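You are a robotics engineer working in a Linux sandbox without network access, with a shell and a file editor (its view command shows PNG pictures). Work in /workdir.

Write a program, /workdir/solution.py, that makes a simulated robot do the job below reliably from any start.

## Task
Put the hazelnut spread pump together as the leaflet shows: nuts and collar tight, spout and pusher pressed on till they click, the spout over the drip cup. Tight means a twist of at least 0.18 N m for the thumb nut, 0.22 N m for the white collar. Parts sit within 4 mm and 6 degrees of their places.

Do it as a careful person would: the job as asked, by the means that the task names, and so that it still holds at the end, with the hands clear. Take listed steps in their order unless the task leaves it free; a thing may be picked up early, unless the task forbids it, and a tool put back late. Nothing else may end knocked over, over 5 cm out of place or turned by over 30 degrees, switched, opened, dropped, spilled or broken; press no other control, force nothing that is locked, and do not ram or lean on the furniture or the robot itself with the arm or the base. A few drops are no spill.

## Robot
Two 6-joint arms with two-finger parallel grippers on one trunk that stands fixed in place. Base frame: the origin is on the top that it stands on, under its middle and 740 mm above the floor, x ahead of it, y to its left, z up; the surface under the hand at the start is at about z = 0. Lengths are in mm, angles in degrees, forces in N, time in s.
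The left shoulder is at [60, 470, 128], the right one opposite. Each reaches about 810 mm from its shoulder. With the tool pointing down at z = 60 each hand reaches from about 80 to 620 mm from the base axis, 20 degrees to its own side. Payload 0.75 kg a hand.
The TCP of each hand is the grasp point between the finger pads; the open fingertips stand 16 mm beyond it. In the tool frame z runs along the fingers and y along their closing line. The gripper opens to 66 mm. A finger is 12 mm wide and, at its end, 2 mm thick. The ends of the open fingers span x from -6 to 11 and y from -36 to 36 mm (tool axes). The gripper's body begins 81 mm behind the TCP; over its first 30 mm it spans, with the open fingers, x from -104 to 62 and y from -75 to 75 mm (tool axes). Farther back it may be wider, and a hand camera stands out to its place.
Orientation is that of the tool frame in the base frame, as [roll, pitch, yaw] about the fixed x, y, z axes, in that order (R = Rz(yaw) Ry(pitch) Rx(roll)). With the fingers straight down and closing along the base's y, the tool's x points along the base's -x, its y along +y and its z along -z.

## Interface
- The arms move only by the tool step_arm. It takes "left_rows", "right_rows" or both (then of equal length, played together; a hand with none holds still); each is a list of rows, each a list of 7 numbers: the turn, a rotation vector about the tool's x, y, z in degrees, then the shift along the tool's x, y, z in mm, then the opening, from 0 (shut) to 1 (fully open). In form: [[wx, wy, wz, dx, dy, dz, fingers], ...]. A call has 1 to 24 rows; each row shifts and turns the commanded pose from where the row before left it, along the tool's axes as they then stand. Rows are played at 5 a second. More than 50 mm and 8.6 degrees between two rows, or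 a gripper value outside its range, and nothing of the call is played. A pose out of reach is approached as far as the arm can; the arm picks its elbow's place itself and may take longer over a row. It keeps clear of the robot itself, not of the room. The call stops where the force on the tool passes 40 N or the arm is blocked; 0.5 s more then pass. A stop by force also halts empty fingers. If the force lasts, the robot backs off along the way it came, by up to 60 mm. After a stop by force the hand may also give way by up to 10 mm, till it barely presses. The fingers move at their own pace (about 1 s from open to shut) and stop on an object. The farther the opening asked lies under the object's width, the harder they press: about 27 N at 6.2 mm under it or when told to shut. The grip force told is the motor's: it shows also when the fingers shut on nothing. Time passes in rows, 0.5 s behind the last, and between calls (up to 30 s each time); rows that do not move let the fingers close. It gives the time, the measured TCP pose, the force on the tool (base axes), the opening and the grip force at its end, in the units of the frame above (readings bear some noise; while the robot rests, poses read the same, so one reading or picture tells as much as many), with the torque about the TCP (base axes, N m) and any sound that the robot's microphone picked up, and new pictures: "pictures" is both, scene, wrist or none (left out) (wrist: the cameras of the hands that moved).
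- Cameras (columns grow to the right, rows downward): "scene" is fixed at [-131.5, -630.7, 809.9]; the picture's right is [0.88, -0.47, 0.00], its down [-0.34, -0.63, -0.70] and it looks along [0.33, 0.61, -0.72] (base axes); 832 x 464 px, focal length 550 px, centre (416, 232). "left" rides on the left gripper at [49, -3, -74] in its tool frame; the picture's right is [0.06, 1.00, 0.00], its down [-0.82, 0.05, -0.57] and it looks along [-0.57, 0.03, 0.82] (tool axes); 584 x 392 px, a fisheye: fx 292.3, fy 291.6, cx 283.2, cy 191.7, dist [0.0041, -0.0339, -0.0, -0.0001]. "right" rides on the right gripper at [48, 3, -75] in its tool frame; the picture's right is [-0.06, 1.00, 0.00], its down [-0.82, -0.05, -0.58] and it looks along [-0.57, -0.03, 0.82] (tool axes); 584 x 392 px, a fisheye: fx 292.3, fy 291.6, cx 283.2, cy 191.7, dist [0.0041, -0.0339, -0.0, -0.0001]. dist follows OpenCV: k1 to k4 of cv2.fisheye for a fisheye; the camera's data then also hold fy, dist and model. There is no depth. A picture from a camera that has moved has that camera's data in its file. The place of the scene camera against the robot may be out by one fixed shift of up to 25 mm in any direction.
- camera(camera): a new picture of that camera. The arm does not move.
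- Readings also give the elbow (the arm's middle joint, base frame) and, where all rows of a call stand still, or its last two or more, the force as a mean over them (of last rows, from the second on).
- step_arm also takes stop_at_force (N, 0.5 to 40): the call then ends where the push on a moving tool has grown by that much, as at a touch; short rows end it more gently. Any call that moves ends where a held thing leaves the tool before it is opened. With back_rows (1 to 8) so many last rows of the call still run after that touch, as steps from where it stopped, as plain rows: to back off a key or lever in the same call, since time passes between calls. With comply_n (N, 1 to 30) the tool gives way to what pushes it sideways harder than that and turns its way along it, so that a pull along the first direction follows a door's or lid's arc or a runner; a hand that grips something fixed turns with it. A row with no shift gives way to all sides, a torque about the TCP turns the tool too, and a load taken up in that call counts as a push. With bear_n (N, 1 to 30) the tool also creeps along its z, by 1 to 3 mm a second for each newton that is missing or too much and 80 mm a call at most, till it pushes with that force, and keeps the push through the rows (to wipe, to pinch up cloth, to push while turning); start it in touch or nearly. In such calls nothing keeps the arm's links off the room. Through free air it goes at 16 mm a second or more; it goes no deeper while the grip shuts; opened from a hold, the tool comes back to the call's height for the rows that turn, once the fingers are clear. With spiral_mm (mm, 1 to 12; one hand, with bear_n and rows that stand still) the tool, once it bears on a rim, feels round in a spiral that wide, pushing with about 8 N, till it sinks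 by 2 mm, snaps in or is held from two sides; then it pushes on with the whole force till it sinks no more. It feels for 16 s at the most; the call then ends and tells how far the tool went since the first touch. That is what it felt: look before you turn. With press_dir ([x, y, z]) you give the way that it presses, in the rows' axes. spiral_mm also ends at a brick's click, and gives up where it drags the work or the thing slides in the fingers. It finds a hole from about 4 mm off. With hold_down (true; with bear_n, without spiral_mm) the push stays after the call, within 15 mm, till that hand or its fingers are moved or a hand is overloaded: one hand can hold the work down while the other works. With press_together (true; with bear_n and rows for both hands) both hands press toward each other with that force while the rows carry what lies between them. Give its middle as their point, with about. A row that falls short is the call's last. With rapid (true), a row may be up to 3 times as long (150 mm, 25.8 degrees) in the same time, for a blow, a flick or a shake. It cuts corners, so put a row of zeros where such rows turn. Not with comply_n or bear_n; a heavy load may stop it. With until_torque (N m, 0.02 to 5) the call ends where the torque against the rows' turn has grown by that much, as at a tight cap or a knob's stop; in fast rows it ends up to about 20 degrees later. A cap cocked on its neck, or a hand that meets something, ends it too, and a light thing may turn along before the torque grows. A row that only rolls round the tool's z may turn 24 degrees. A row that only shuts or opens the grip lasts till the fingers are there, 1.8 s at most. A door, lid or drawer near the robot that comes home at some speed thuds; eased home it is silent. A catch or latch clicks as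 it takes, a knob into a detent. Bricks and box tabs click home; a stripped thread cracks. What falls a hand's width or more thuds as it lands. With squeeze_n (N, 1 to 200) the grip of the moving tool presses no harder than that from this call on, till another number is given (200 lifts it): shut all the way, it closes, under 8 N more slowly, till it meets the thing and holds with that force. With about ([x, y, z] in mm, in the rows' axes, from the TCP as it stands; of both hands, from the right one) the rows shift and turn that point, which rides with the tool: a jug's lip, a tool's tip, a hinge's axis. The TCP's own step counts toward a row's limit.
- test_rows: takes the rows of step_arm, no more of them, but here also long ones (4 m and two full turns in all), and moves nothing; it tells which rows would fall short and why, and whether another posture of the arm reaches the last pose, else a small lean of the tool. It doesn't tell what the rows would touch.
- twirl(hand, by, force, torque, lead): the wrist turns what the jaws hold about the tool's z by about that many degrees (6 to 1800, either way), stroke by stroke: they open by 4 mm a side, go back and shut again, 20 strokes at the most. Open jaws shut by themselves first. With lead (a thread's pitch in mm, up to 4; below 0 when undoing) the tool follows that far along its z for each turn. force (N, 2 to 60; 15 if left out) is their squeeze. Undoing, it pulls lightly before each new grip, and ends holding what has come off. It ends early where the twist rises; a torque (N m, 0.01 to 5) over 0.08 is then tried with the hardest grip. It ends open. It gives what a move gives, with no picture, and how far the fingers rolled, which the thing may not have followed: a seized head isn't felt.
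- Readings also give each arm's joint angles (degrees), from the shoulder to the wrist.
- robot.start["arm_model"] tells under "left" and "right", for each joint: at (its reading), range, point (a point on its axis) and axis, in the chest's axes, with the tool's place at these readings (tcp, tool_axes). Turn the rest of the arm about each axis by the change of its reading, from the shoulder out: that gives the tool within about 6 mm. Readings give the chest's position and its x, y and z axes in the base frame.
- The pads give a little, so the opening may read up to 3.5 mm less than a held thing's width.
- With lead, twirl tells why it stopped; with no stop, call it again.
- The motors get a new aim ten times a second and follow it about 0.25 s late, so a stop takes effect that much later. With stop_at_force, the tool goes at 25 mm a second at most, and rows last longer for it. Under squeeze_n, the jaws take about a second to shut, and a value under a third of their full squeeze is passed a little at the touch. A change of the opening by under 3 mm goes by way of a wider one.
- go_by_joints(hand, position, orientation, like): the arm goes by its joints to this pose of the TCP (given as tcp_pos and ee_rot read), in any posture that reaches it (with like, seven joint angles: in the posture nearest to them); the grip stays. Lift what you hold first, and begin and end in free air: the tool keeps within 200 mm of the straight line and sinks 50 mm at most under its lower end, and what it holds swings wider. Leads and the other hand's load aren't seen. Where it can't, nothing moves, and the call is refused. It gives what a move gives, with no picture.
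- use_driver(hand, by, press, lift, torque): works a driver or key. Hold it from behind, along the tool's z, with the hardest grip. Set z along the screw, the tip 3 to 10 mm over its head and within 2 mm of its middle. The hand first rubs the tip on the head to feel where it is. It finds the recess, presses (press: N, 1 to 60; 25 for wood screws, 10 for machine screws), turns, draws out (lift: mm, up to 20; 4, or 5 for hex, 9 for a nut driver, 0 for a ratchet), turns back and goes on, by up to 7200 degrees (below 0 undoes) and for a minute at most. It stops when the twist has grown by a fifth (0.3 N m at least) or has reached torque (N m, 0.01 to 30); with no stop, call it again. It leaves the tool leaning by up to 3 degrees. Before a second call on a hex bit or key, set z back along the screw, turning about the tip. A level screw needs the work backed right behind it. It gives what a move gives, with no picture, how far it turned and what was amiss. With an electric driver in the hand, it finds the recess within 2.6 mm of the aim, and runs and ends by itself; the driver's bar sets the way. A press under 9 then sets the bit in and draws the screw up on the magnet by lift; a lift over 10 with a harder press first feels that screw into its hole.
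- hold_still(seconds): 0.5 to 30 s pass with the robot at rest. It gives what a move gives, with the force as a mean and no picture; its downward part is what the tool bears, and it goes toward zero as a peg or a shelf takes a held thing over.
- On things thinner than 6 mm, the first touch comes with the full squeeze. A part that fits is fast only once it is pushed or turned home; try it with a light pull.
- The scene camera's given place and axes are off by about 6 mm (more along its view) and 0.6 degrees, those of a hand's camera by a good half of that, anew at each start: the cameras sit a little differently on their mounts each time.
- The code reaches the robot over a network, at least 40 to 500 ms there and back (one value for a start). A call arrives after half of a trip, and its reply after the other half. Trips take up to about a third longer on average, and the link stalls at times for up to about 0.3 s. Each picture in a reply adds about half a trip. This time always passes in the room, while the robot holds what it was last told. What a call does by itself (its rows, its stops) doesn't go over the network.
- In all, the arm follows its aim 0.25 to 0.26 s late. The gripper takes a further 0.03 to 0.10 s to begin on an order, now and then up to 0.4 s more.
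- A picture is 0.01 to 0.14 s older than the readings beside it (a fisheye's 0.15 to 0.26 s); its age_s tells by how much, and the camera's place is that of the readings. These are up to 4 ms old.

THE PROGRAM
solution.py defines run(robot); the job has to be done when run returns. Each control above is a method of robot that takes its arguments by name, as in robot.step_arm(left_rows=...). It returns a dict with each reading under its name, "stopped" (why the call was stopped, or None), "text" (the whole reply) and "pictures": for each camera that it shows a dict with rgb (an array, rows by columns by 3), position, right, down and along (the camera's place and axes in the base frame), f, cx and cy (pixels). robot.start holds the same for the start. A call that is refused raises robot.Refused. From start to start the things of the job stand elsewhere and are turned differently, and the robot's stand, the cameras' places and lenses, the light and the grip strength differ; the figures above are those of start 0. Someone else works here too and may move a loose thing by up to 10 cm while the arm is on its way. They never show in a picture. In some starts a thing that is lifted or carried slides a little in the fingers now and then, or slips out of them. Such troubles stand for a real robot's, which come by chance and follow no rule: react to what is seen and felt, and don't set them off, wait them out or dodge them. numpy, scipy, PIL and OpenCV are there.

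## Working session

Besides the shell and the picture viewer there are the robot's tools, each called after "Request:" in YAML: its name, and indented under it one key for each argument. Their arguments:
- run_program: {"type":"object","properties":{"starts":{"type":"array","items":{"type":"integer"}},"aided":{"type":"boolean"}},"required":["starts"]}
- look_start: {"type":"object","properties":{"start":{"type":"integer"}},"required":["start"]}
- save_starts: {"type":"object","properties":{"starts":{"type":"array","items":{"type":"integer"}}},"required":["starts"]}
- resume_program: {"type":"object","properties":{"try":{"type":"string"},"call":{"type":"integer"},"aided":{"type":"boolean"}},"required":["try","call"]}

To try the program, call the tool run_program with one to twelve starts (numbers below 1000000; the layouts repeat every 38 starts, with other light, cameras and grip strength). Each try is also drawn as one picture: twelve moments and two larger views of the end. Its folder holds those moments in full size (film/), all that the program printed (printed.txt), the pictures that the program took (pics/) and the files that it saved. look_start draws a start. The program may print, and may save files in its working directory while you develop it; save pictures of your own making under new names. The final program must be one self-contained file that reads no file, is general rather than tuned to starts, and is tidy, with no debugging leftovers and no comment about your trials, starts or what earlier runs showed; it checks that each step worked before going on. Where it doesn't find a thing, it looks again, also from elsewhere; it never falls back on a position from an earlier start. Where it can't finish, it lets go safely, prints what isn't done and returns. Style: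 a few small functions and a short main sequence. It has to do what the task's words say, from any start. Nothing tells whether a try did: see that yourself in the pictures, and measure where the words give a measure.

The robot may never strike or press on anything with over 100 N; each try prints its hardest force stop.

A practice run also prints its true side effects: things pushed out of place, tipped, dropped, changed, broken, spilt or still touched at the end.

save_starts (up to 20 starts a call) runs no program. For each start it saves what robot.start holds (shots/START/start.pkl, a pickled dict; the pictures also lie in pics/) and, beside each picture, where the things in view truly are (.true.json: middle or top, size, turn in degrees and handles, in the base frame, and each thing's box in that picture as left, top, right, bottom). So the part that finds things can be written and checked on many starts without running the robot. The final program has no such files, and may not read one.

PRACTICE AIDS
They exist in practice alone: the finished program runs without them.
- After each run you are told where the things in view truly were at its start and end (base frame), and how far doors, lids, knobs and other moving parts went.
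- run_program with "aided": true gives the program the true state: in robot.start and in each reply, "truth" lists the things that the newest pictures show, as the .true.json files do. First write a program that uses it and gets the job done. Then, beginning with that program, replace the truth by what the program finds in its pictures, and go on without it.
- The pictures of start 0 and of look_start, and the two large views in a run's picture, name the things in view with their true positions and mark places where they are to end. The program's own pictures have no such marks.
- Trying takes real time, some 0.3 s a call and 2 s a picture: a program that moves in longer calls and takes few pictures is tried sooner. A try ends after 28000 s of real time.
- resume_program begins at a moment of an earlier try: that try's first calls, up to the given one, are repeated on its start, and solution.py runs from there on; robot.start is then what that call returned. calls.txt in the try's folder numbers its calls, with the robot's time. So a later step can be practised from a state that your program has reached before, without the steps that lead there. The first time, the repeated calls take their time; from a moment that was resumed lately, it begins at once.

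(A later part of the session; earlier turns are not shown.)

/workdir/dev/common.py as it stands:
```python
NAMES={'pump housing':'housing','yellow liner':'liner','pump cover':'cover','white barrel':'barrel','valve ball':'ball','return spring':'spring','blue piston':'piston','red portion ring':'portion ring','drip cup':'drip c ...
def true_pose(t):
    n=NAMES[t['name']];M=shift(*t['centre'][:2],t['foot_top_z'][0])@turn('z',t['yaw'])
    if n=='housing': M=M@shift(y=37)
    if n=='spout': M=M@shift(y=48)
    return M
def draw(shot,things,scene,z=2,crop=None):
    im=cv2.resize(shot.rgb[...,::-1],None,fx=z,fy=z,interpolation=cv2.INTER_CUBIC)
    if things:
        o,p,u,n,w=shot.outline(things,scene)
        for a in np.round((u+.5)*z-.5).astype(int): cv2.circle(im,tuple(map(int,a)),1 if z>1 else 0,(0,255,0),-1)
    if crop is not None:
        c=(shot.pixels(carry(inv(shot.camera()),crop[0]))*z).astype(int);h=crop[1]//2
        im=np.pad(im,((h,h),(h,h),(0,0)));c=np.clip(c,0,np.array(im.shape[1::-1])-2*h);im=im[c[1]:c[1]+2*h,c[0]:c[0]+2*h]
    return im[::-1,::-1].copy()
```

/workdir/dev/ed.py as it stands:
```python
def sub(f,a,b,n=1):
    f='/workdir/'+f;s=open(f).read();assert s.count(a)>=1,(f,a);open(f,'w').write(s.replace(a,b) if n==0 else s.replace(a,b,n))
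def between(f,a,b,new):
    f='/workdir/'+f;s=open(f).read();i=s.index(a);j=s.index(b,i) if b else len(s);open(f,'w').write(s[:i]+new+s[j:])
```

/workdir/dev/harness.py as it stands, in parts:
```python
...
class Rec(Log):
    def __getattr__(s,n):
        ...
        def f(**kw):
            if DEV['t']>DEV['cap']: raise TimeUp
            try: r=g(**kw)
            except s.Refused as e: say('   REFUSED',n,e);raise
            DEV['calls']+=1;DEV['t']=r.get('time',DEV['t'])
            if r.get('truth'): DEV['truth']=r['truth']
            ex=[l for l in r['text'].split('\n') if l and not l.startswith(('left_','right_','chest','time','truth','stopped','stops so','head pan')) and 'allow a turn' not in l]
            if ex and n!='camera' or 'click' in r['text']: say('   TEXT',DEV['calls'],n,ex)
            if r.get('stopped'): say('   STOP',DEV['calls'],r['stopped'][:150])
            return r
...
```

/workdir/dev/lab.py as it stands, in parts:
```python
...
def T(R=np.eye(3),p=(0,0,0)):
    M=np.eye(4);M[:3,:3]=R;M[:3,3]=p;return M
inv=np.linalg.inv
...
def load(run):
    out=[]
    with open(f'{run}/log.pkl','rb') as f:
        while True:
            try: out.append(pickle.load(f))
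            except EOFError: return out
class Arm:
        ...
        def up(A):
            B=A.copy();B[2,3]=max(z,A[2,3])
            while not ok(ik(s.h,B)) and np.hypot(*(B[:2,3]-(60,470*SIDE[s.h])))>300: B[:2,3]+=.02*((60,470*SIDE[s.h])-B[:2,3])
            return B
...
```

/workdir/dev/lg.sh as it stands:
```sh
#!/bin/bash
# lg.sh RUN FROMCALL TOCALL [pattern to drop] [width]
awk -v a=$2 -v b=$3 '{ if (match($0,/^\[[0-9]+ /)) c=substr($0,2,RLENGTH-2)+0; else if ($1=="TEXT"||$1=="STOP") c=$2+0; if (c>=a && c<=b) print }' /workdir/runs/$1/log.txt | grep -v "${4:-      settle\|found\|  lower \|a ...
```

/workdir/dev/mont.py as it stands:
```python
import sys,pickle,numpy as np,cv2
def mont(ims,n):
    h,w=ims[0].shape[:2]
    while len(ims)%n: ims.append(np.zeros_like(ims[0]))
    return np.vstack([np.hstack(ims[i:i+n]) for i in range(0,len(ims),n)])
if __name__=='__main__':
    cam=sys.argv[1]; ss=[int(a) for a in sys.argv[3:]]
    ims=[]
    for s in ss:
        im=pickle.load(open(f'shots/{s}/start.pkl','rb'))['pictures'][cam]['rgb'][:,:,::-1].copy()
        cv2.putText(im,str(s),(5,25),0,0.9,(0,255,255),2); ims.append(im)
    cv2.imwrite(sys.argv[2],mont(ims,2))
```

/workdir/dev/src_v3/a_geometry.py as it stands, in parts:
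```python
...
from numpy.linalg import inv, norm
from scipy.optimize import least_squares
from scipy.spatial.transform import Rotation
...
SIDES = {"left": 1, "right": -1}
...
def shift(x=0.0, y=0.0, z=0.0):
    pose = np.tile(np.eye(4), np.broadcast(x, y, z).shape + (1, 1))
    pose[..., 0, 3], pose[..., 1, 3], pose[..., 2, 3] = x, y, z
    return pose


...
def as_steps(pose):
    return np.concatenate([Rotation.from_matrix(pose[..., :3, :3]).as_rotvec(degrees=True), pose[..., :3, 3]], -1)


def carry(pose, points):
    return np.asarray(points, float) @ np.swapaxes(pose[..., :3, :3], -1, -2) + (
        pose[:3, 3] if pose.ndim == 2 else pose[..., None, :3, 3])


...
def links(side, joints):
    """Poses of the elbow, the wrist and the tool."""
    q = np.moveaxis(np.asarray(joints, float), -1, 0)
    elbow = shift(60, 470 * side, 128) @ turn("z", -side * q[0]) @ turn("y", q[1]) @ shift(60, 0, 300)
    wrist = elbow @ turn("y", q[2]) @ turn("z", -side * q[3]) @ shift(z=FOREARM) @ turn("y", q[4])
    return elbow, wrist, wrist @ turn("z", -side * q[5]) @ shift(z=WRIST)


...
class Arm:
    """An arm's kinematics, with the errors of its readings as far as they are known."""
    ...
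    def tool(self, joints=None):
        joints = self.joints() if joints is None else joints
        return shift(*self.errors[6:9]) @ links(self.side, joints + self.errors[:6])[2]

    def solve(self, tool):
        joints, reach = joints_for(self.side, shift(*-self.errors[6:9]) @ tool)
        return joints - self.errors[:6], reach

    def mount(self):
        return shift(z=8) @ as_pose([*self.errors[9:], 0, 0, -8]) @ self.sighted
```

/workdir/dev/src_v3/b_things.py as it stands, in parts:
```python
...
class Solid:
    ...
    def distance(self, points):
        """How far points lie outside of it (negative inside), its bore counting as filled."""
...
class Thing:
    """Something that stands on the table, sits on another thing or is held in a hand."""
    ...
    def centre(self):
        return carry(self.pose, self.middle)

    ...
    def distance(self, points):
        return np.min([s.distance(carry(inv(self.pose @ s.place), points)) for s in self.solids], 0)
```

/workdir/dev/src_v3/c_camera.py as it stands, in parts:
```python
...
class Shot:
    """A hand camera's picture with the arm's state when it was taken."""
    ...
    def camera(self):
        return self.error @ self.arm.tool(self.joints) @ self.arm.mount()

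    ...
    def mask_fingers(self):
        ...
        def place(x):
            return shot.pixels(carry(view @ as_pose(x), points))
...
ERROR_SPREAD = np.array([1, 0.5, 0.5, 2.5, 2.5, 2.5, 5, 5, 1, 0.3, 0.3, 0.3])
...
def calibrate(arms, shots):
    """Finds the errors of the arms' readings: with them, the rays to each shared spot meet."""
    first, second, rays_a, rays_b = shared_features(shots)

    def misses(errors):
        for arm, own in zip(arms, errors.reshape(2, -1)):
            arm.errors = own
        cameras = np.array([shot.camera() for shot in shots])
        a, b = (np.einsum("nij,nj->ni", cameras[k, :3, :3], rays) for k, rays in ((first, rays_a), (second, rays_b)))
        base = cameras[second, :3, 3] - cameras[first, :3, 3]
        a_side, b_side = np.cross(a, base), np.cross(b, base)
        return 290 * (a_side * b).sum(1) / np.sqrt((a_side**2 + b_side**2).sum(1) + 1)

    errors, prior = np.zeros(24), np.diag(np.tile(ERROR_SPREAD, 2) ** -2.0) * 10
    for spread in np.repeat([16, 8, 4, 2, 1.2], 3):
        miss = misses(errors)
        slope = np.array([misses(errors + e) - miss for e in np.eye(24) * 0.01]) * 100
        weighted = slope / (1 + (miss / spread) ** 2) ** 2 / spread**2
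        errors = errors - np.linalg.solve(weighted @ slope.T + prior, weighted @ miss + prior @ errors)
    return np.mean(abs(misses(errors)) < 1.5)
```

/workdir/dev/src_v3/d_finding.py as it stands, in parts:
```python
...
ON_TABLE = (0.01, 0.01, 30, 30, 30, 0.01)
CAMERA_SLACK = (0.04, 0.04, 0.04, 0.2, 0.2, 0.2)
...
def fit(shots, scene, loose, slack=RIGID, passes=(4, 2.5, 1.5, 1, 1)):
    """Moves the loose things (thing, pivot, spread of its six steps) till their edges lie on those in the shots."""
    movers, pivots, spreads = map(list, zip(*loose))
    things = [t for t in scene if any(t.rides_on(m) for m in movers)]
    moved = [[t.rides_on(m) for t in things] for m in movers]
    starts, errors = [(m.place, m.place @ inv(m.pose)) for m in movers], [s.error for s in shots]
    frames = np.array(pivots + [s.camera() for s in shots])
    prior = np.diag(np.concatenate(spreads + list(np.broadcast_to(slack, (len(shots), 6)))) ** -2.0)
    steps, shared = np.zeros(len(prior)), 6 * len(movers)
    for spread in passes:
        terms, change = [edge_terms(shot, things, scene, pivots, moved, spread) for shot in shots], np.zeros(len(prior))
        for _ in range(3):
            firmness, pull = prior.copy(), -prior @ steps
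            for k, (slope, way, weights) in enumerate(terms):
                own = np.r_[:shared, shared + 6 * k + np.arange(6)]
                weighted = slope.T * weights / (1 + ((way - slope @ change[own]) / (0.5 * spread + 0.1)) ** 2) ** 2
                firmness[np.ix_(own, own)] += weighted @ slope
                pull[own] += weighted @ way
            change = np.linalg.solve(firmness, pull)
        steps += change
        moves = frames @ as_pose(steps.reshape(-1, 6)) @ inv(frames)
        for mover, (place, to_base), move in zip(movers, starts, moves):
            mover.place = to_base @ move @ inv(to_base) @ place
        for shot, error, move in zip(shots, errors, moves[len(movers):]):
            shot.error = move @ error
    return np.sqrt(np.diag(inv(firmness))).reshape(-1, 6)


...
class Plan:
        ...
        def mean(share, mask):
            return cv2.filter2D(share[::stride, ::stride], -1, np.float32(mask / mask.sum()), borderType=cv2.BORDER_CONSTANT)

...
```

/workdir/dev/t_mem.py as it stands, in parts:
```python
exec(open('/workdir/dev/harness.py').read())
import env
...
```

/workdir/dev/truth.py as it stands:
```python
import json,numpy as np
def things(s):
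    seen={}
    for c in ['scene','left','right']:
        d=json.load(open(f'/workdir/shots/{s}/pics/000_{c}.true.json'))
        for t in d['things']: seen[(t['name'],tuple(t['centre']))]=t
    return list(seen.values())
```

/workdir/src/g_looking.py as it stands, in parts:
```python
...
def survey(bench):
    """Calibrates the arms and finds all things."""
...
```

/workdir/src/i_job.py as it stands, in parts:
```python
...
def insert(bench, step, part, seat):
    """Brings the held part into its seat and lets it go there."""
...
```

```bash
cd /workdir; python3 - <<'EOF'
import sys;sys.path.insert(0,'dev')
from ed import *
sub('src/a_geometry.py','from scipy.optimize','from scipy.linalg import block_diag\nfrom scipy.optimize')
sub('src/d_finding.py','''    prior = np.diag(np.concatenate(spreads + list(np.broadcast_to(slack, (len(shots), 6)))) ** -2.0)
''','''    slack = slack if np.ndim(slack) == 2 else np.diag(np.tile(slack, len(shots)) ** 2)
    prior = block_diag(np.diag(np.concatenate(spreads) ** -2.0), inv(slack))
''')
sub('src/c_camera.py','    return np.mean(abs(misses(errors)) < 1.5)','    misses(errors)\n    return inv(weighted @ slope.T + prior)')
sub('dev/harness.py',"'stopped','stops so','head pan'","'stopped','stops so','head pan'")
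EOF
grep -n "stops so" dev/harness.py
cat > dev/t_bundle.py <<'EOF'
from env import *
def survey_of(s):
    run=f'/workdir/runs/028_start{s}';f=run+'/svy.pkl'
    if not os.path.exists(f):
        L=load(run);pickle.dump([L[0]]+[(n,kw,{k:v for k,v in r.items()}) for n,kw,r in L[1:60]],open(f,'wb'))
    L=pickle.load(open(f,'rb'));arms=[Arm(h,L[0][2]) for h in SIDES];S=[]
    for n,kw,r in L[1:]:
        for a in arms:
            if 'time' in r: a.reply=r
            if a.name in r.get('pictures',{}): S.append(Shot(a,r['pictures'][a.name]));S[-1].truth=r.get('truth')
    st=pickle.load(open(run+'/survey.pkl','rb'))
    for a,d in zip(arms,st['hands']): a.errors,a.sighted=d['errors'].copy(),d['sighted']
    for x in S: x.mask_fingers()
    scene=[Thing(n,p) for n,b,p,_ in st['scene'] if b is None]
    return arms,S[:26],scene
def score(s,arms,scene=None,S=None):
    C=pickle.load(open(f'/workdir/runs/028_start{s}/truecam.pkl','rb'));E=[];A={a.name:a for a in arms}
    for k,h,q,gap,cam,m,sd in C:
        if m<60 or sd[3:].max()>.55: continue
        a=A[h];mine=a.tool(q)@a.mount();p=carry(inv(a.mount()),(0,0,30));E.append(np.r_[carry(mine,p)-carry(cam,p),a.side])
    E=np.array(E);return ' '.join(f"{'LR'[i]}{(E[:,3]==sd).sum():2d} {np.median(E[E[:,3]==sd,:3],0).round(1)} ±{(1.5*np.median(abs(E[E[:,3]==sd,:3]-np.median(E[E[:,3]==sd,:3],0)),0)).round(1)}" for i,sd in enumerate((1,-1)) if (E[:,3]==sd).any())
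def recal(arms,shots,scene,things,doubt,slack0):
    def cams(errors):
        for arm,own in zip(arms,errors.reshape(2,-1)): arm.errors=own
        return np.array([s.camera() for s in shots])
    e=np.concatenate([a.errors for a in arms]);c0=cams(e)
    eff=np.array([as_steps(inv(c0)@cams(e+d)).ravel() for d in np.eye(24)*.01]).T*100;cams(e)
    slack=eff@doubt@eff.T+np.diag(np.tile(slack0,len(shots))**2)
    fit(shots,scene,[(t,shift(*t.centre()),ON_TABLE) for t in things],slack,passes=(3,2,1.5,1))
    steps=as_steps(inv(c0)@cams(e)).ravel()
    for s in shots: s.error=np.eye(4)
    de=doubt@eff.T@np.linalg.solve(slack,steps);cams(e+de);return de,(steps-eff@de).reshape(-1,6).std(0)
if __name__=='__main__':
  for s in sys.argv[1:]:
    arms,S,scene=survey_of(s);print(s,'old ',score(s,arms));e0=[a.errors.copy() for a in arms];p0=[t.place.copy() for t in scene]
    doubt=calibrate(arms,S)
    for name,D,sl in (('x4',doubt*4,CAMERA_SLACK),('x100',doubt*100,CAMERA_SLACK),('prior',np.diag(np.tile(ERROR_SPREAD,2)**2.),CAMERA_SLACK)):
        for a,e in zip(arms,e0): a.errors=e.copy()
        for t,p in zip(scene,p0): t.place=p.copy()
        t0=time.time();de,res=recal(arms,S,scene,[t for t in scene if t.name not in('stand','leaflet','spring','spout') and t.place[2,3]>-500],D,sl)
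        print(s,name,score(s,arms),'res',res,f'{time.time()-t0:.0f}s',flush=True)
EOF
cd dev; export OMP_NUM_THREADS=1; time (python3 t_bundle.py 10 3 0 > /tmp/o1 & python3 t_bundle.py 4 2 29 > /tmp/o2; wait); cat /tmp/o1 /tmp/o2
```

```text
23:            ex=[l for l in r['text'].split('\n') if l and not l.startswith(('left_','right_','chest','time','truth','stopped','stops so','head pan')) and 'allow a turn' not in l]
10 old  L 6 [ 1.9 -0.8  4.3] ±[1.4 0.3 0.2]
10 x4 L 6 [ 3.1 -0.6  0.8] ±[1.  0.3 0.2] res [0.03 0.03 0.02 0.07 0.07 0.05] 9s
10 x100 L 6 [ 5.1 -1.2  0.6] ±[1.2 0.3 0.2] res [0.03 0.03 0.02 0.08 0.08 0.06] 8s
10 prior L 6 [ 3.2 -0.8  0.6] ±[1.1 0.3 0.2] res [0.03 0.03 0.02 0.08 0.08 0.06] 10s
3 old  L 4 [-2.7  2.   3.6] ±[0.5 1.  0.1]
3 x4 L 4 [-3.3  2.8 -0.5] ±[0.5 0.8 0.1] res [0.03 0.03 0.03 0.07 0.1  0.07] 11s
3 x100 L 4 [-3.3  1.5 -1.3] ±[0.6 0.8 0.1] res [0.04 0.03 0.02 0.07 0.12 0.06] 10s
3 prior L 4 [-3.5  2.5 -1.1] ±[0.5 0.7 0.1] res [0.04 0.03 0.02 0.08 0.12 0.05] 8s
0 old  L 4 [ 1.3 -2.4 -0.7] ±[0.8 0.2 0.2]
0 x4 L 4 [ 1.5 -1.1  0. ] ±[0.7 0.1 0.2] res [0.02 0.02 0.02 0.06 0.06 0.05] 11s
0 x100 L 4 [ 1.4 -1.   0.1] ±[0.6 0.1 0.4] res [0.02 0.02 0.02 0.07 0.06 0.05] 10s
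0 prior L 4 [ 1.3 -0.9  0.1] ±[0.7 0.1 0.4] res [0.02 0.02 0.02 0.07 0.06 0.05] 12s
4 old  L 4 [ 1.6 -0.7  0.4] ±[0.1 0.3 0. ] R 1 [-0.7  1.   4.5] ±[0. 0. 0.]
4 x4 L 4 [ 1.3  0.9 -0.8] ±[0.  0.3 0.1] R 1 [ 0.9 -1.4  0.9] ±[0. 0. 0.] res [0.02 0.02 0.02 0.05 0.05 0.05] 8s
4 x100 L 4 [ 1.3  1.4 -1.1] ±[0.1 0.3 0.1] R 1 [1.9 0.3 0.7] ±[0. 0. 0.] res [0.02 0.02 0.02 0.06 0.06 0.04] 8s
4 prior L 4 [ 1.2  1.1 -0.9] ±[0.1 0.3 0.1] R 1 [ 0.8 -1.   0.7] ±[0. 0. 0.] res [0.02 0.02 0.02 0.06 0.06 0.05] 9s
2 old  R 2 [ 6.3  5.5 -1.4] ±[0.3 0.  0.5]
2 x4 R 2 [ 5.9  4.7 -0.5] ±[0.2 0.  0.5] res [0.03 0.02 0.02 0.06 0.07 0.06] 9s
2 x100 R 2 [ 7.1  5.8 -0.5] ±[0.2 0.  0.5] res [0.03 0.02 0.02 0.06 0.07 0.05] 11s
2 prior R 2 [ 6.1  5.  -0.4] ±[0.2 0.  0.5] res [0.03 0.02 0.02 0.06 0.07 0.05] 11s
29 old  L 4 [ 2.7 -2.4  3.2] ±[0.6 1.7 1. ]
29 x4 L 4 [ 3.4 -2.2  1.1] ±[0.8 1.7 1.4] res [0.03 0.03 0.02 0.09 0.08 0.04] 8s
29 x100 L 4 [ 5.  -2.1  0.9] ±[0.7 1.8 0.9] res [0.02 0.02 0.02 0.08 0.07 0.04] 9s
29 prior L 4 [ 3.3 -1.9  1. ] ±[0.8 1.8 1. ] res [0.02 0.02 0.02 0.08 0.07 0.04] 12s
real	2m16.073s
user	4m14.550s
sys	0m3.432s
```

```bash
cd /workdir; cat > dev/t_self.py <<'EOF'
from env import *
import re
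for s in (0,6,25,1,2,3,4,15,37,10,29,8):
    L=load(f'/workdir/runs/028_start{s}');last=-9;low={}
    for i,(n,kw,r) in enumerate(L):
        if 'text' not in r or 'time' not in r: continue
        for h in SIDES:
            if h+'_rows' not in kw: continue
            q=np.delete(r[h+'_joint angles'],2);e,w,t=links(SIDES[h],q);P=carry(t,BODY_BALLS[:,:3]);sh=np.array([60,470*SIDES[h],128])
            base=(np.hypot(*(P-sh)[:,:2].T)-BODY_BALLS[:,3])[P[:,2]<230];line=np.linspace(sh,e[:3,3],12);up=(norm(P[:,None]-line,axis=2).min(1)-BODY_BALLS[:,3]).min()
            st=Thing('stand',np.eye(4));d=(st.distance(P)-BODY_BALLS[:,3]).min()
            ex=[l for l in r['text'].split('\n') if ('body' in l or 'out of reach' in l or 'its end' in l or 'elbow' in l and 'stop' in l) and 'allow a turn' not in l]
            if ex and i-last>12: print(s,i,h,q,'base',base.min(initial=999).round(),'upper',up.round(),'stand',d.round(),'elbow',e[:3,3].round(),ex[0][:260])
            if ex: last=i
            elif i-last>12:
                for k,v in (('base',base.min(initial=999)),('upper',up),('stand',d),('j2',q[1]),('ey',-abs(e[1,3]))): low[k]=min(low.get(k,999),round(v))
            if r.get('stopped') and 'torque' not in r['stopped'] and s==25: print('   STOP',s,i,q,e[:3,3].round(),r['stopped'][:200])
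    print(s,'lowest fine',low,flush=True)
EOF
cd dev; python3 t_self.py 2>&1 | cut -c1-420 | head -70
```

```text
0 296 right [  27.7  -25.2  147.1   18.6   68.5 -134.8] base 91.0 upper 98.0 stand 26.0 elbow [  -5. -504.  425.] right hand out of reach, approached as far as the arm can: row 1 (row 1: the arm would meet the robot's body; short by 4.0 mm and 0.0 degrees)
0 393 right [  27.6  -25.   147.3   18.7   68.2 -134.7] base 91.0 upper 97.0 stand 26.0 elbow [  -4. -504.  425.] right hand out of reach, approached as far as the arm can: row 1 (row 1: the arm would meet the robot's body; short by 5.0 mm and 0.0 degrees)
0 lowest fine {'base': 89, 'upper': 95, 'stand': 24, 'j2': -51, 'ey': -581}
6 386 right [  38.3  -12.1  146.8    5.8   67.2 -166.9] base 77.0 upper 78.0 stand 12.0 elbow [  57. -473.  434.] right hand out of reach, approached as far as the arm can: row 5 (row 5: the arm would meet the robot's body; short by 3.0 mm and 0.0 degrees)
6 lowest fine {'base': 72, 'upper': 77, 'stand': 12, 'j2': -34, 'ey': -574}
   STOP 25 526 [ 58.9 -34.4 123.    0.6  74.5   8.4] [ -2. 573. 409.] stopped in row 14 (left hand): the arm was blocked (upper arm on something outside); the commanded pose is now the measured one
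25 lowest fine {'base': 130, 'upper': 133, 'stand': 2, 'j2': -38, 'ey': -573}
1 lowest fine {'base': 195, 'upper': 184, 'stand': 44, 'j2': -31, 'ey': -527}
2 lowest fine {'base': 129, 'upper': 133, 'stand': 62, 'j2': -40, 'ey': -587}
3 lowest fine {'base': 215, 'upper': 184, 'stand': 61, 'j2': -31, 'ey': -527}
4 lowest fine {'base': 99, 'upper': 110, 'stand': 35, 'j2': -47, 'ey': -620}
15 lowest fine {'base': 154, 'upper': 158, 'stand': 89, 'j2': -31, 'ey': -544}
37 lowest fine {'base': 138, 'upper': 143, 'stand': 73, 'j2': -33, 'ey': -574}
10 lowest fine {'base': 158, 'upper': 160, 'stand': 93, 'j2': -30, 'ey': -527}
29 lowest fine {'base': 136, 'upper': 137, 'stand': 68, 'j2': -37, 'ey': -574}
8 lowest fine {'base': 198, 'upper': 184, 'stand': 126, 'j2': -31, 'ey': -527}
```

```bash
cd /workdir; sed -i 's/|allow a}"/|allow a\\|stops so}"/' dev/lg.sh; grep -n "stroke\|tighten\|== \|saved" runs/028_start8/log.txt | sed 's/array//g; s/  */ /g; s/\([0-9]\.[0-9][0-9]\)[0-9]\{4,\}/\1/g' | cut -c1-200 | head -60
```

```text
16:saved survey.pkl at call 58
17:[58 92] == drip cup 1.76 left (([26.8, 31.5, 83.8, -0.6, 64.4, 57.7]), 487.24) (([ 68.4, 42. , 63.4, -0.6, 74.4, -24. ]), 543.38) lean 0.0
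45:saved step0.pkl at call 97
46:[97 180] == liner 4.61 right (([ 39.7, 46.8, 52.3, -10.8, 42.4, 12.7]), 567.77) (([48.2, 18.9, 98.1, 2.2, 23.8, -7. ]), 440.60) lean 40.0
90:saved step1.pkl at call 152
91:[152 271] == cover 1.99 left (([ 34.9, -3.7, 140.9, 20.9, 21. , -39.6]), 256.09) (([ 60.7, 34.7, 59.1, -13.6, 65.6, 31.4]), 553.05) lean 24.0
124:saved step2.pkl at call 196
125:[196 339] == thumb nut 4.1 left (([ 39. , 26.9, 98.6, 25.6, 26.4, -44.6]), 436.73) (([60. , 42.6, 46.6, -0.7, 58.5, -1.9]), 576.68) lean 32.0
172:[312 522] == thumb nut 3.93 left (([ 38.6, 26.8, 98.8, 25.9, 26.5, -45.3]), 436.23) (([60.2, 41.9, 47.9, -0.6, 58.1, -2.2]), 574.60) lean 32.0
200:[348 590] strokes right -150 150 0.0 (([48.5, 29.8, 64.1, -1.6, 86.9, -1.5]), 542.97)
208:[363 621] stroke 0 299.32 False 0.05 [-0.8 0.6 -2. ] [1.4, 2.9, 6.1] 25.6 | mine [ 72.1 0.1 127.1] t0.3 true [ 72. 0. 126.] t0 y168 [118.0, 134.0]
213:[369 634] stroke 1 299.5 False 0.07 [-0.7 -0.3 0.1] [-1.5, -2.2, -0.3] 26.7 | mine [ 72. 0. 126.2] t0.3 true [ 72. 0. 125.] t0 y-130 [117.0, 133.0]
219:[376 648] stroke 2 299.22 False 0.1 [-0.7 0.2 -2.2] [3.9, 4.7, 1.7] 27.1 | mine [ 72. 0. 125.3] t0.3 true [ 72. 0. 125.] t0 y-70 [117.0, 133.0]
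235:[394 676] stroke 3 299.34 False 0.03 [-0.7 0.8 -1.6] [4.7, 5.7, 3.8] 25.8 | mine [ 72.3 0. 124.3] t0.4 true [ 72. 0. 124.] t0 y-10 [116.0, 132.0]
240:[400 690] stroke 4 299.34 False 0.01 [-0.5 0.7 -1.2] [6.0, 5.4, 2.8] 25.9 | mine [ 72. 0. 123.7] t0.4 true [ 72. 0. 123.] t0 y60 [115.0, 131.0]
246:[407 705] stroke 5 299.75 False 0.07 [-0.7 0.4 -1.4] [2.0, 1.5, 2.4] 26.1 | mine [ 72. 0. 122.8] t0.4 true [ 72. 0. 122.] t0 y133 [114.0, 130.0]
252:[416 726] stroke 6 299.13 False 0.07 [-0.2 0.7 -1.3] [1.3, 2.7, 1.0] 26.0 | mine [ 72.4 -0. 122. ] t0.4 true [ 72. 0. 121.] t0 y-157 [113.0, 129.0]
258:[423 740] stroke 7 119.53 True -0.16 [-0.7 -2.2 -1.6] [6.7, 7.0, -4.9] 25.9 | mine [ 72. 0. 121.2] t0.4 true [ 72. 0. 121.] t0 y97 [113.0, 129.0]
267:[439 760] tighten [0.0, 0.14, 0.2, 0.19, 0.17, 0.12, 0.05] 0.06 26.9 | mine [ 72.3 -0.2 121. ] t0.4 true [ 72. 0. 121.] t0 y86 [113.0, 129.0]
273:[449 773] tighten [0.0, 0.04, 0.28, 0.33] 0.06 25.7 | mine [ 72.4 0. 121. ] t0.4 true [ 72. 0. 121.] t0 y81 [113.0, 129.0]
279:[457 783] tighten [0.0, -0.08] 0.06 26.2 | mine [ 72.4 0.1 121. ] t0.4 true [ 72. 0. 121.] t0 y81 [113.0, 129.0]
285:[464 792] stroke 11 1.25 True 0.13 [ 1.9 -0.4 -0. ] [-0.3, -0.7, 0.0] 26.6 | mine [ 72. 0. 121.] t0.4 true [ 72. 0. 121.] t0 y81 [113.0, 129.0]
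290:[474 805] tighten [0.0, 0.01, 0.08, 0.27, 0.33] 0.06 26.3 | mine [ 72.3 0.1 121. ] t0.4 true [ 72. 0. 121.] t0 y79 [113.0, 129.0]
292:saved step3.pkl at call 477
293:[477 808] == thumb nut 0.89 left (([ 11.7, 2.6, 130.1, -0.9, 39.1, -0.9]), 306.45) (([52.3, 31.2, 61.4, -0.7, 79.4, -0.2]), 548.04) lean 8.0
326:[521 883] strokes left -150 150 0.0 (([52.2, 39.8, 46.2, -0.3, 93.8, -2.4]), 577.32)
334:[533 907] stroke 0 299.79 False 0.05 [ 0.4 0.5 -2.1] [4.9, -7.5, 10.1] 25.9 | mine [-72.4 -0. 126.9] t0.5 true [-72. 0. 126.] t0 y-76 [118.0, 134.0]
340:[540 921] stroke 1 299.49 False 0.05 [ 1. 0.8 -2.4] [-12.1, 17.3, -3.8] 25.7 | mine [-72. 0. 126.2] t0.5 true [-72. 0. 125.] t0 y-2 [117.0, 133.0]
349:[550 939] stroke 2 299.79 False 0.06 [ 0. 0.9 -2.1] [7.7, -9.3, 7.4] 26.0 | mine [-72. 0. 125.3] t0.5 true [-72. 0. 125.] t0 y67 [117.0, 133.0]
```

```bash
cd /workdir; grep  "stroke\|tighten\|settled" runs/028_start25/log.txt | sed 's/array//g; s/  */ /g; s/\([0-9]\.[0-9][0-9]\)[0-9]\{4,\}/\1/g; s/| mine.*true/|/' | cut -c1-170 | sed -n '9,100p'
```

```text
[219 415] strokes right -60 60 18.0 (([46.4, 44.2, 39.7, 0.2, 80.3, -1.1]), 587.55)
[236 448] settled 8 0.77 -0.21 [0.5 0.2 0.1]
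[238 452] stroke 0 119.55 False 0.12 [ 1.6 -1.1 -2.6] [9.2, 8.4, 9.8] 28.1 | [ 71.7 0.5 127. ] t0 y-45 [119.0, 135.0]
[242 460] settled 2 0.6 0.58 [0.6 0.1 0. ]
[244 464] stroke 1 119.28 False 0.02 [-0.2 -0.6 -3.6] [-10.0, -11.7, 0.6] 27.9 | [ 71.7 0.5 126. ] t0 y-153 [118.0, 134.0]
[251 476] settled 5 0.89 -2.49 [0.7 0.3 0.2]
[253 481] stroke 2 119.37 False 0.1 [-0. -0.4 -6.2] [2.9, 3.9, 3.2] 27.1 | [ 71.7 0.5 126. ] t0 y98 [118.0, 134.0]
[261 494] settled 4 0.21 0.67 [ 0. 0.4 -0.3]
[263 498] stroke 3 119.58 False 0.09 [ 1.5 -1.7 0.7] [0.1, -1.2, 2.6] 28.1 | [ 71.7 0.5 126. ] t0 y-9 [118.0, 134.0]
[267 505] settled 2 0.53 -0.25 [-0. 0.2 -0.1]
[269 509] stroke 4 119.56 False 0.07 [ 0.2 -0.7 -2.3] [-13.3, -14.7, -3.3] 27.6 | [ 71.7 0.5 125. ] t0 y-117 [117.0, 133.0]
[280 527] settled 9 0.26 0.75 [-0.2 0.1 -0. ]
[282 531] stroke 5 119.65 False 0.09 [ 1.2 -2. 2.3] [-18.4, -20.3, -7.1] 28.0 | [ 71.7 0.5 125. ] t0 y134 [117.0, 133.0]
[286 538] settled 0 0.54 -0.84 [-0.2 0.3 0.1]
[288 543] stroke 6 119.62 False 0.06 [ 0.8 -1.3 -1.2] [12.6, 12.3, 9.9] 28.1 | [ 71.7 0.5 125. ] t0 y26 [117.0, 133.0]
[292 550] settled 2 0.41 0.93 [ 0. 0.1 -0.1]
[294 554] stroke 7 118.95 False 0.07 [-0.2 -0.6 -4.3] [8.1, 8.5, 3.3] 27.7 | [ 71.7 0.5 125. ] t0 y-81 [117.0, 133.0]
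[297 560] settled 1 0.39 -0.16 [-0.1 0.2 -0.3]
[299 564] stroke 8 119.15 False 0.1 [ 0.3 -1. -1.5] [-1.5, -1.5, 1.8] 28.2 | [ 71.7 0.5 124. ] t0 y171 [116.0, 132.0]
[312 584] settled 9 0.66 -2.14 [-0.2 0.3 0.1]
[314 588] stroke 9 119.54 False 0.07 [ 0.6 -0. -3.8] [-11.0, -11.7, -4.3] 27.9 | [ 71.7 0.5 124. ] t0 y63 [116.0, 132.0]
[317 594] settled 1 0.46 0.75 [-0.5 0.1 -0.2]
[319 598] stroke 10 119.46 False 0.07 [ 0.4 -0.5 -2.3] [2.9, 1.9, 3.3] 27.4 | [ 71.7 0.5 124. ] t0 y-44 [116.0, 132.0]
[332 618] settled 11 0.39 -2.12 [-0.5 0.1 0.1]
[334 623] stroke 11 119.64 False 0.04 [-0.2 -0.2 -2.9] [-0.4, -0.4, -0.2] 27.8 | [ 71.7 0.5 123. ] t0 y-152 [115.0, 131.0]
[340 633] settled 2 0.57 1.0 [ 0. 0.1 -0.2]
[342 637] stroke 12 119.6 False 0.07 [ 1.8 -2.5 1.5] [-1.0, -3.8, -0.3] 28.1 | [ 71.7 0.5 123. ] t0 y99 [115.0, 131.0]
[347 645] settled 3 0.15 -0.7 [-0. 0.1 -0. ]
[349 649] stroke 13 119.63 False 0.1 [ 0.4 -1.5 -2.2] [-1.0, -1.9, 0.7] 27.7 | [ 71.7 0.5 123. ] t0 y-9 [115.0, 131.0]
[355 658] settled 4 0.88 -0.25 [ 0. -0.1 0.3]
[357 663] stroke 14 119.59 False 0.07 [ 1. -1.7 -1.5] [-15.5, -16.0, -0.5] 28.3 | [ 71.7 0.5 122. ] t0 y-117 [114.0, 130.0]
[362 671] settled 1 0.76 -0.72 [-0.1 0. -0.1]
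[364 676] stroke 15 119.28 False 0.09 [-0.3 -0.8 -1.8] [-12.6, -10.9, -0.4] 27.9 | [ 71.7 0.5 122. ] t0 y136 [114.0, 130.0]
[373 691] settled 7 0.93 -0.14 [-0.4 -0.4 0. ]
[375 698] stroke 16 119.4 False 0.13 [ 1.2 -1.4 -1.6] [8.6, 8.7, 9.9] 27.9 | [ 71.7 0.5 122. ] t0 y27 [114.0, 130.0]
[383 711] settled 6 0.94 -0.19 [-0.1 -0.1 -0.2]
[385 719] stroke 17 119.5 False 0.1 [ 0.2 -1.5 -1.1] [-8.9, -9.6, -0.3] 27.7 | [ 71.7 0.5 122. ] t0 y-81 [114.0, 130.0]
[394 734] settled 5 0.69 0.53 [-0.3 -0.7 0.3]
[396 741] stroke 18 119.64 False 0.08 [ 1.8 -1.5 -0.9] [-11.7, -13.6, 0.1] 28.0 | [ 71.7 0.5 121. ] t0 y171 [113.0, 129.0]
[404 754] settled 6 0.3 0.63 [-0.4 -1. -0. ]
[407 762] stroke 19 98.2 True -0.0 [ 0.4 -1. -1.3] [2.5, 1.5, -1.8] 27.4 | [ 71.7 0.5 121. ] t0 y85 [113.0, 129.0]
[412 769] settled 1 0.22 -0.53 [-0.8 -0.4 -0.3]
[422 783] tighten [0.0, -0.02, 0.02, 0.06, 0.1, 0.1, 0.14, 0.16, 0.09, -0.0] 0.08 26.8 | [ 71.7 0.5 121. ] t0 y63 [113.0, 129.0]
[428 792] settled 2 0.76 -0.84 [-0.2 -0.5 -0.4]
[430 795] tighten [0.0, -0.15] 0.08 26.8 | [ 71.7 0.5 121. ] t0 y63 [113.0, 129.0]
[438 807] settled 6 0.68 0.87 [ 0.3 -0.5 -0.1]
[441 811] stroke 22 10.82 True -0.01 [-1.4 -0.7 -1. ] [9.5, 10.3, 13.2] 27.9 | [ 71.7 0.5 121. ] t0 y58 [113.0, 129.0]
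[448 822] settled 3 0.75 -1.39 [-0.1 -0.3 -0.3]
[458 837] tighten [0.0, -0.08, -0.06, -0.02, 0.14, 0.22, 0.25, 0.26, 0.23, 0.33] 0.08 26.5 | [ 71.7 0.5 121. ] t0 y45 [113.0, 129.0]
[468 851] settled 6 1.19 -0.9 [-0.3 -0.5 -0. ]
[471 856] tighten [0.0, 0.11, 0.03] 0.08 27.5 | [ 71.7 0.5 121. ] t0 y45 [113.0, 129.0]
[475 862] settled 2 0.62 0.77 [ 0.6 0.2 -0.2]
[478 866] stroke 25 4.78 True 0.04 [-1.7 -1.7 -0.6] [-8.3, -6.0, 0.3] 28.9 | [ 71.7 0.5 121. ] t0 y44 [113.0, 129.0]
[487 880] settled 5 0.79 -0.66 [-0.7 -0. -0.1]
[494 890] tighten [0.0, 0.12, 0.08, 0.12, 0.15, 0.11, 0.04] 0.08 27.0 | [ 71.7 0.5 121. ] t0 y34 [113.0, 129.0]
[501 900] settled 3 0.48 -0.64 [-0.2 0.1 -0. ]
[510 913] tighten [0.0, 0.13, 0.1, 0.17, 0.19, 0.17, 0.23, 0.22, 0.12] 0.08 27.2 | [ 71.7 0.5 121. ] t0 y22 [113.0, 129.0]
```

```bash
cd /workdir; dev/lg.sh 028_start8 196 348 "      settle\|found\|allow a\|stops so\|pump" 230 | sed 's/| mine/|/'
```

```text
saved step2.pkl at call 196
[196 339] == thumb nut 4.1 left (([39. , 26.9, 98.6, 25.6, 26.4, -44.6]), 436.7) (([60. , 42.6, 46.6, -0.7, 58.5, -1.9]), 576.6) lean 32.0
[207 355] <31> on table 0.56 [1.4 0.5 -0.] |-true [0.4 2.9 -0.] t0.0/0
[210 361] settled 3 0.86 -1.88 [-0.2 -0. -0.1]
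[211 361] <32> on table 0.3 [-1.2 0.9 -0.] |-true [-0.9 3.8 -0.] t0.0/0
[214 365] <33> load 0.58 25.7 [0.4 2.6 -0.6 -0.7 -0. 2.8] | [-131.8 63.3 63.8] t3.0 true [-131. 63. 64.] t0 y103 [56.0, 72.0]
[218 371] <34> load 0.58 25.7 [0.1 -0.1 -0.2 -0. 0.1 0.2] | [68.2 -1.7 184.7] t2.1 true [70. -1. 184.] t5 y103 [174.0, 193.0]
[218 371] <35> over 0.6 [-0. -0. 0. 0. 0.1 -0.] | [68.1 -1.8 184.7] t2.1 true [70. -1. 184.] t5 y103 [174.0, 193.0]
[223 380] settled 5 0.33 1.17 [-0. -0.1 -0.3]
[223 380] lower 20.17 push -5.73 [0.3 0.1] [-0. -0.1 -0.3] [-0.1 0.5 1.2 0.2 -0.4 -0.] [-6.1, 9.9, -3.6] | [71.8 0.3 141.2] t0.2 true [73. 1. 141.] t3 y104 [132.0, 149.0]
[224 381] lower 20.27 push -4.77 [0.4 0.] [-0.1 -0.1 -0.3] [-0. 0.5 0.7 -0. 0.1 0.2] [-5.1, 8.9, -0.6] | [71.9 0.4 141.3] t0.1 true [73. 1. 141.] t3 y104 [132.0, 149.0]
[225 382] lower 20.9 push -1.23 [1. -1.1] [-0.1 -0.5 -0.3] [-0. 0.5 0.3 -0.1 0.1 0.4] [-0.6, 0.6, 2.8] | [73. 1. 141.9] t0.4 true [74. 2. 141.] t3 y104 [132.0, 150.0]
[226 383] lower 16.44 push -6.44 [0.4 0.1] [-0.1 0.2 0.1] [-0. 0.7 0.1 -0.1 0.5 0.2] [-8.1, 14.4, -4.1] | [72. 0.4 137.4] t0.3 true [73. 1. 137.] t2 y103 [128.0, 145.0]
[227 385] lower 14.85 push 1.2 [0.3 -0.6] [-0.1 0.1 0.1] [0. 0.8 -0.2 -0.2 0.6 0.3] [3.7, -5.0, 5.8] | [72.6 0.3 135.9] t0.2 true [74. 1. 135.] t3 y103 [126.0, 144.0]
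[228 386] lower 14.98 push 4.11 [0.7 -1.3] [-0.1 -0.2 0.1] [0. 0.8 -0.5 -0.2 0.7 0.3] [3.6, -5.9, 8.5] | [73.3 0.6 136.] t0.1 true [75. 2. 135.] t3 y103 [126.0, 144.0]
[229 390] lower 14.89 push -3.84 [0.8 -1.4] [-0.1 -0.4 0.1] [0. 0.6 -0.1 -0.3 0.2 0.3] [-5.8, 10.5, 0.1] | [73.3 0.7 135.9] t0.4 true [75. 2. 135.] t2 y103 [127.0, 144.0]
[230 392] lower 14.8 push -0.64 [0.7 -1.4] [-0. -0.4 0.1] [-0. 0.6 -0.5 -0.1 0.7 0.1] [-2.8, 5.4, 3.9] | [73.3 0.7 135.8] t0.3 true [75. 2. 135.] t2 y103 [127.0, 144.0]
[231 393] lower 14.44 push 9.03 [1.4 -2.5] [-0. -0.8 0.1] [-0. 0.6 -0.8 -0.1 0.5 0.1] [6.4, -11.1, 11.9] | [74.4 1.3 135.4] t0.7 true [76. 2. 135.] t2 y103 [127.0, 143.0]
[232 397] lower 14.38 push 1.93 [1.6 -3.] [-0.2 -1.3 0.1] [0. 0.3 -0. -0.3 -0.4 0.3] [-1.9, 2.5, 3.2] | [74.9 1.5 135.4] t1.2 true [76. 2. 135.] t2 y103 [127.0, 143.0]
[233 399] lower 14.37 push 2.65 [1.4 -2.9] [-0.2 -1.3 0.1] [0.1 0.3 -0.5 -0.3 0.2 0.2] [0.3, 0.2, 5.5] | [74.7 1.3 135.4] t1.1 true [76. 2. 135.] t2 y103 [127.0, 143.0]
[234 400] lower 14.37 push 5.74 [1.4 -2.9] [-0.2 -1.3 0.1] [0.1 0.2 -0.9 -0.3 0.6 0.2] [1.8, -3.0, 9.3] | [74.7 1.3 135.4] t1.1 true [76. 2. 135.] t2 y103 [127.0, 143.0]
[235 404] lower 13.75 push 4.74 [2.2 -4.4] [-0.2 -2.1 0.2] [0.1 0. -0.1 -0.3 -0.8 0.3] [2.0, -3.9, 8.7] | [76.2 2. 134.8] t1.9 true [77. 3. 135.] t3 y103 [126.0, 144.0]
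[236 409] lower 13.74 push 5.0 [1.9 -4.3] [-0.1 -2. 0.2] [0. 0. -0.2 -0.2 -0.6 0.2] [2.0, -3.0, 7.4] | [76.1 1.7 134.7] t1.8 true [77. 3. 135.] t3 y103 [126.0, 144.0]
[241 417] <36> load 0.57 25.7 [-0.2 6.4 0.5 -0.6 -0.2 -0.2] | [-129.9 64.2 68.6] t4.2 true [-130. 64. 69.] t4 y102 [60.0, 78.0]
[245 424] settled 4 0.61 -0.97 [0.1 0.1 -0.1]
[245 424] lower 4.03 push -0.77 [-0.4 -0.5] [0.1 0.1 -0.1] [0.1 0.4 0. 0.8 0.1 -0.8] [1.8, -2.0, 2.6] | [-130.7 62.8 13.9] t0.2 true [-130. 63. 14.] t1 y102 [6.0, 23.0]
[246 425] lower 2.52 push -0.21 [-0.5 -0.7] [0.2 0.2 -0.] [0. 0.3 -0.1 0.4 0.4 -0.5] [0.7, -0.6, 3.5] | [-130.5 62.6 12.4] t0.2 true [-130. 62. 13.] t1 y102 [4.0, 21.0]
[247 426] lower -0.59 push -0.49 [0.8 0.8] [-0.1 0.1 0.1] [-0.1 0.3 -0.1 0.6 0.2 -0.8] [1.8, 0.0, 3.1] | [-131.9 64. 9.2] t0.2 true [-132. 64. 10.] t2 y102 [1.0, 18.0]
[248 428] lower -2.1 push 0.81 [1.3 1.2] [-0.3 0.2 -0.1] [-0. 0.2 -0.1 -0.5 0.1 0.4] [0.4, 0.2, 5.1] | [-132.3 64.4 7.7] t0.3 true [-132. 64. 8.] t2 y103 [0.0, 17.0]
[249 429] lower -1.98 push 2.97 [2.1 0.6] [-0.4 -0.1 0.1] [-0. -0. -0.2 -0.4 0.1 0.3] [-1.4, 1.0, 6.2] | [-131.7 65.3 7.9] t0.3 true [-131. 65. 8.] t2 y103 [0.0, 17.0]
[250 430] lower -1.97 push 4.72 [2.4 0.2] [-0.4 -0.2 -0.] [-0.1 -0.3 -0.2 -0.6 0.3 0.6] [-1.5, 2.7, 8.0] | [-131.3 65.5 7.9] t0.4 true [-131. 65. 8.] t2 y103 [0.0, 17.0]
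[312 522] == thumb nut 3.93 left (([38.6, 26.8, 98.8, 25.9, 26.5, -45.3]), 436.2) (([60.2, 41.9, 47.9, -0.6, 58.1, -2.2]), 574.6) lean 32.0
[323 553] <39> on table 0.53 [0.6 -0.1 -0.] |-true [-0.2 2.8 -0.] t0.0/0
[327 560] settled 4 0.87 -2.47 [-0.8 -0.3 0.]
[328 560] <40> on table 0.3 [-1.1 0.7 -0.] |-true [-1.2 3.5 -0.] t0.0/0
[331 564] <41> load 0.57 25.9 [0.1 2. -0.1 -1.1 0.1 3.3] | [-134.3 62.9 61.7] t2.3 true [-134. 62. 62.] t0 y102 [54.0, 70.0]
[335 570] <42> load 0.57 25.9 [0.1 0.7 -0.2 0. 0. -0.1] | [69.8 0.8 181.3] t1.2 true [71. 1. 181.] t4 y103 [171.0, 190.0]
[335 570] <43> over 0.6 [-0. -0. 0. 0.1 -0. -0.] | [69.7 0.8 181.3] t1.2 true [71. 1. 181.] t4 y103 [171.0, 190.0]
[337 574] settled 2 0.17 0.09 [-0.2 -0.5 -0.1]
[337 574] lower 19.09 push -0.63 [-0.2 0.] [-0.2 -0.5 -0.1] [0. 0.7 -0.1 -0.2 0.1 0.1] [-0.7, 2.5, 2.4] | [71.9 -0.2 140.1] t0.4 true [73. 0. 139.] t3 y103 [130.0, 148.0]
[338 575] lower 17.2 push 0.29 [-0.2 -0.3] [-0.2 -0.6 -0.1] [0.1 0.6 0. -0.2 -0.1 0.2] [2.1, -2.2, 4.2] | [72.2 -0.2 138.2] t0.5 true [74. 0. 137.] t3 y103 [129.0, 146.0]
[339 577] lower 15.28 push -0.15 [0.3 0.] [-0.4 -0.4 -0.] [0.1 0.7 -0.3 -0.3 0.2 0.3] [1.6, -2.0, 3.4] | [71.9 0.2 136.3] t0.3 true [73. 1. 136.] t3 y103 [127.0, 144.0]
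[340 578] lower 14.27 push 5.37 [-0.1 0.3] [-0.4 -0.3 -0.] [0.1 0.6 -0.5 -0.3 0.6 0.3] [2.0, -3.3, 9.8] | [71.6 -0.1 135.3] t0.3 true [73. 0. 134.] t3 y103 [125.0, 143.0]
[341 582] lower 8.45 push -5.5 [0. 0.] [0. -0. 0.] [-0.1 0.7 0.3 0.2 0.1 -0.2] [-6.9, 11.6, -1.8] | [70.5 -0.5 129.4] t0.2 true [72. 0. 129.] t2 y103 [121.0, 137.0]
[342 584] lower 6.66 push 1.92 [0. -0.3] [-0. -0.1 -0.2] [-0.1 0.7 0.2 0.2 0.1 -0.] [-0.3, -1.6, 7.3] | [70.8 -0.5 127.7] t0.2 true [72. 0. 127.] t0 y103 [119.0, 135.0]
[343 585] lower 6.66 push 1.02 [0. -0.3] [-0. -0.1 -0.2] [-0.1 0.6 -0.2 0.2 0.5 -0.] [-4.5, 9.7, 4.4] | [70.8 -0.5 127.7] t0.2 true [72. 0. 127.] t0 y103 [119.0, 135.0]
[344 586] lower 6.67 push 9.8 [-0.1 -0.3] [-0. -0.2 -0.2] [-0. 0.5 -0.4 0.2 0.8 -0.] [1.7, -2.2, 13.4] | [70.8 -0.6 127.7] t0.1 true [72. 0. 127.] t0 y103 [119.0, 135.0]
[345 586] <44> load 0.53 25.9 [0.1 2.5 -0.1 0. 0. -0.5] | [70.4 -0.9 128.] t2.5 true [72. 0. 127.] t0 y103 [119.0, 135.0]
[348 590] strokes right -150 150 0.0 (([48.5, 29.8, 64.1, -1.6, 86.9, -1.5]), 542.9)
```

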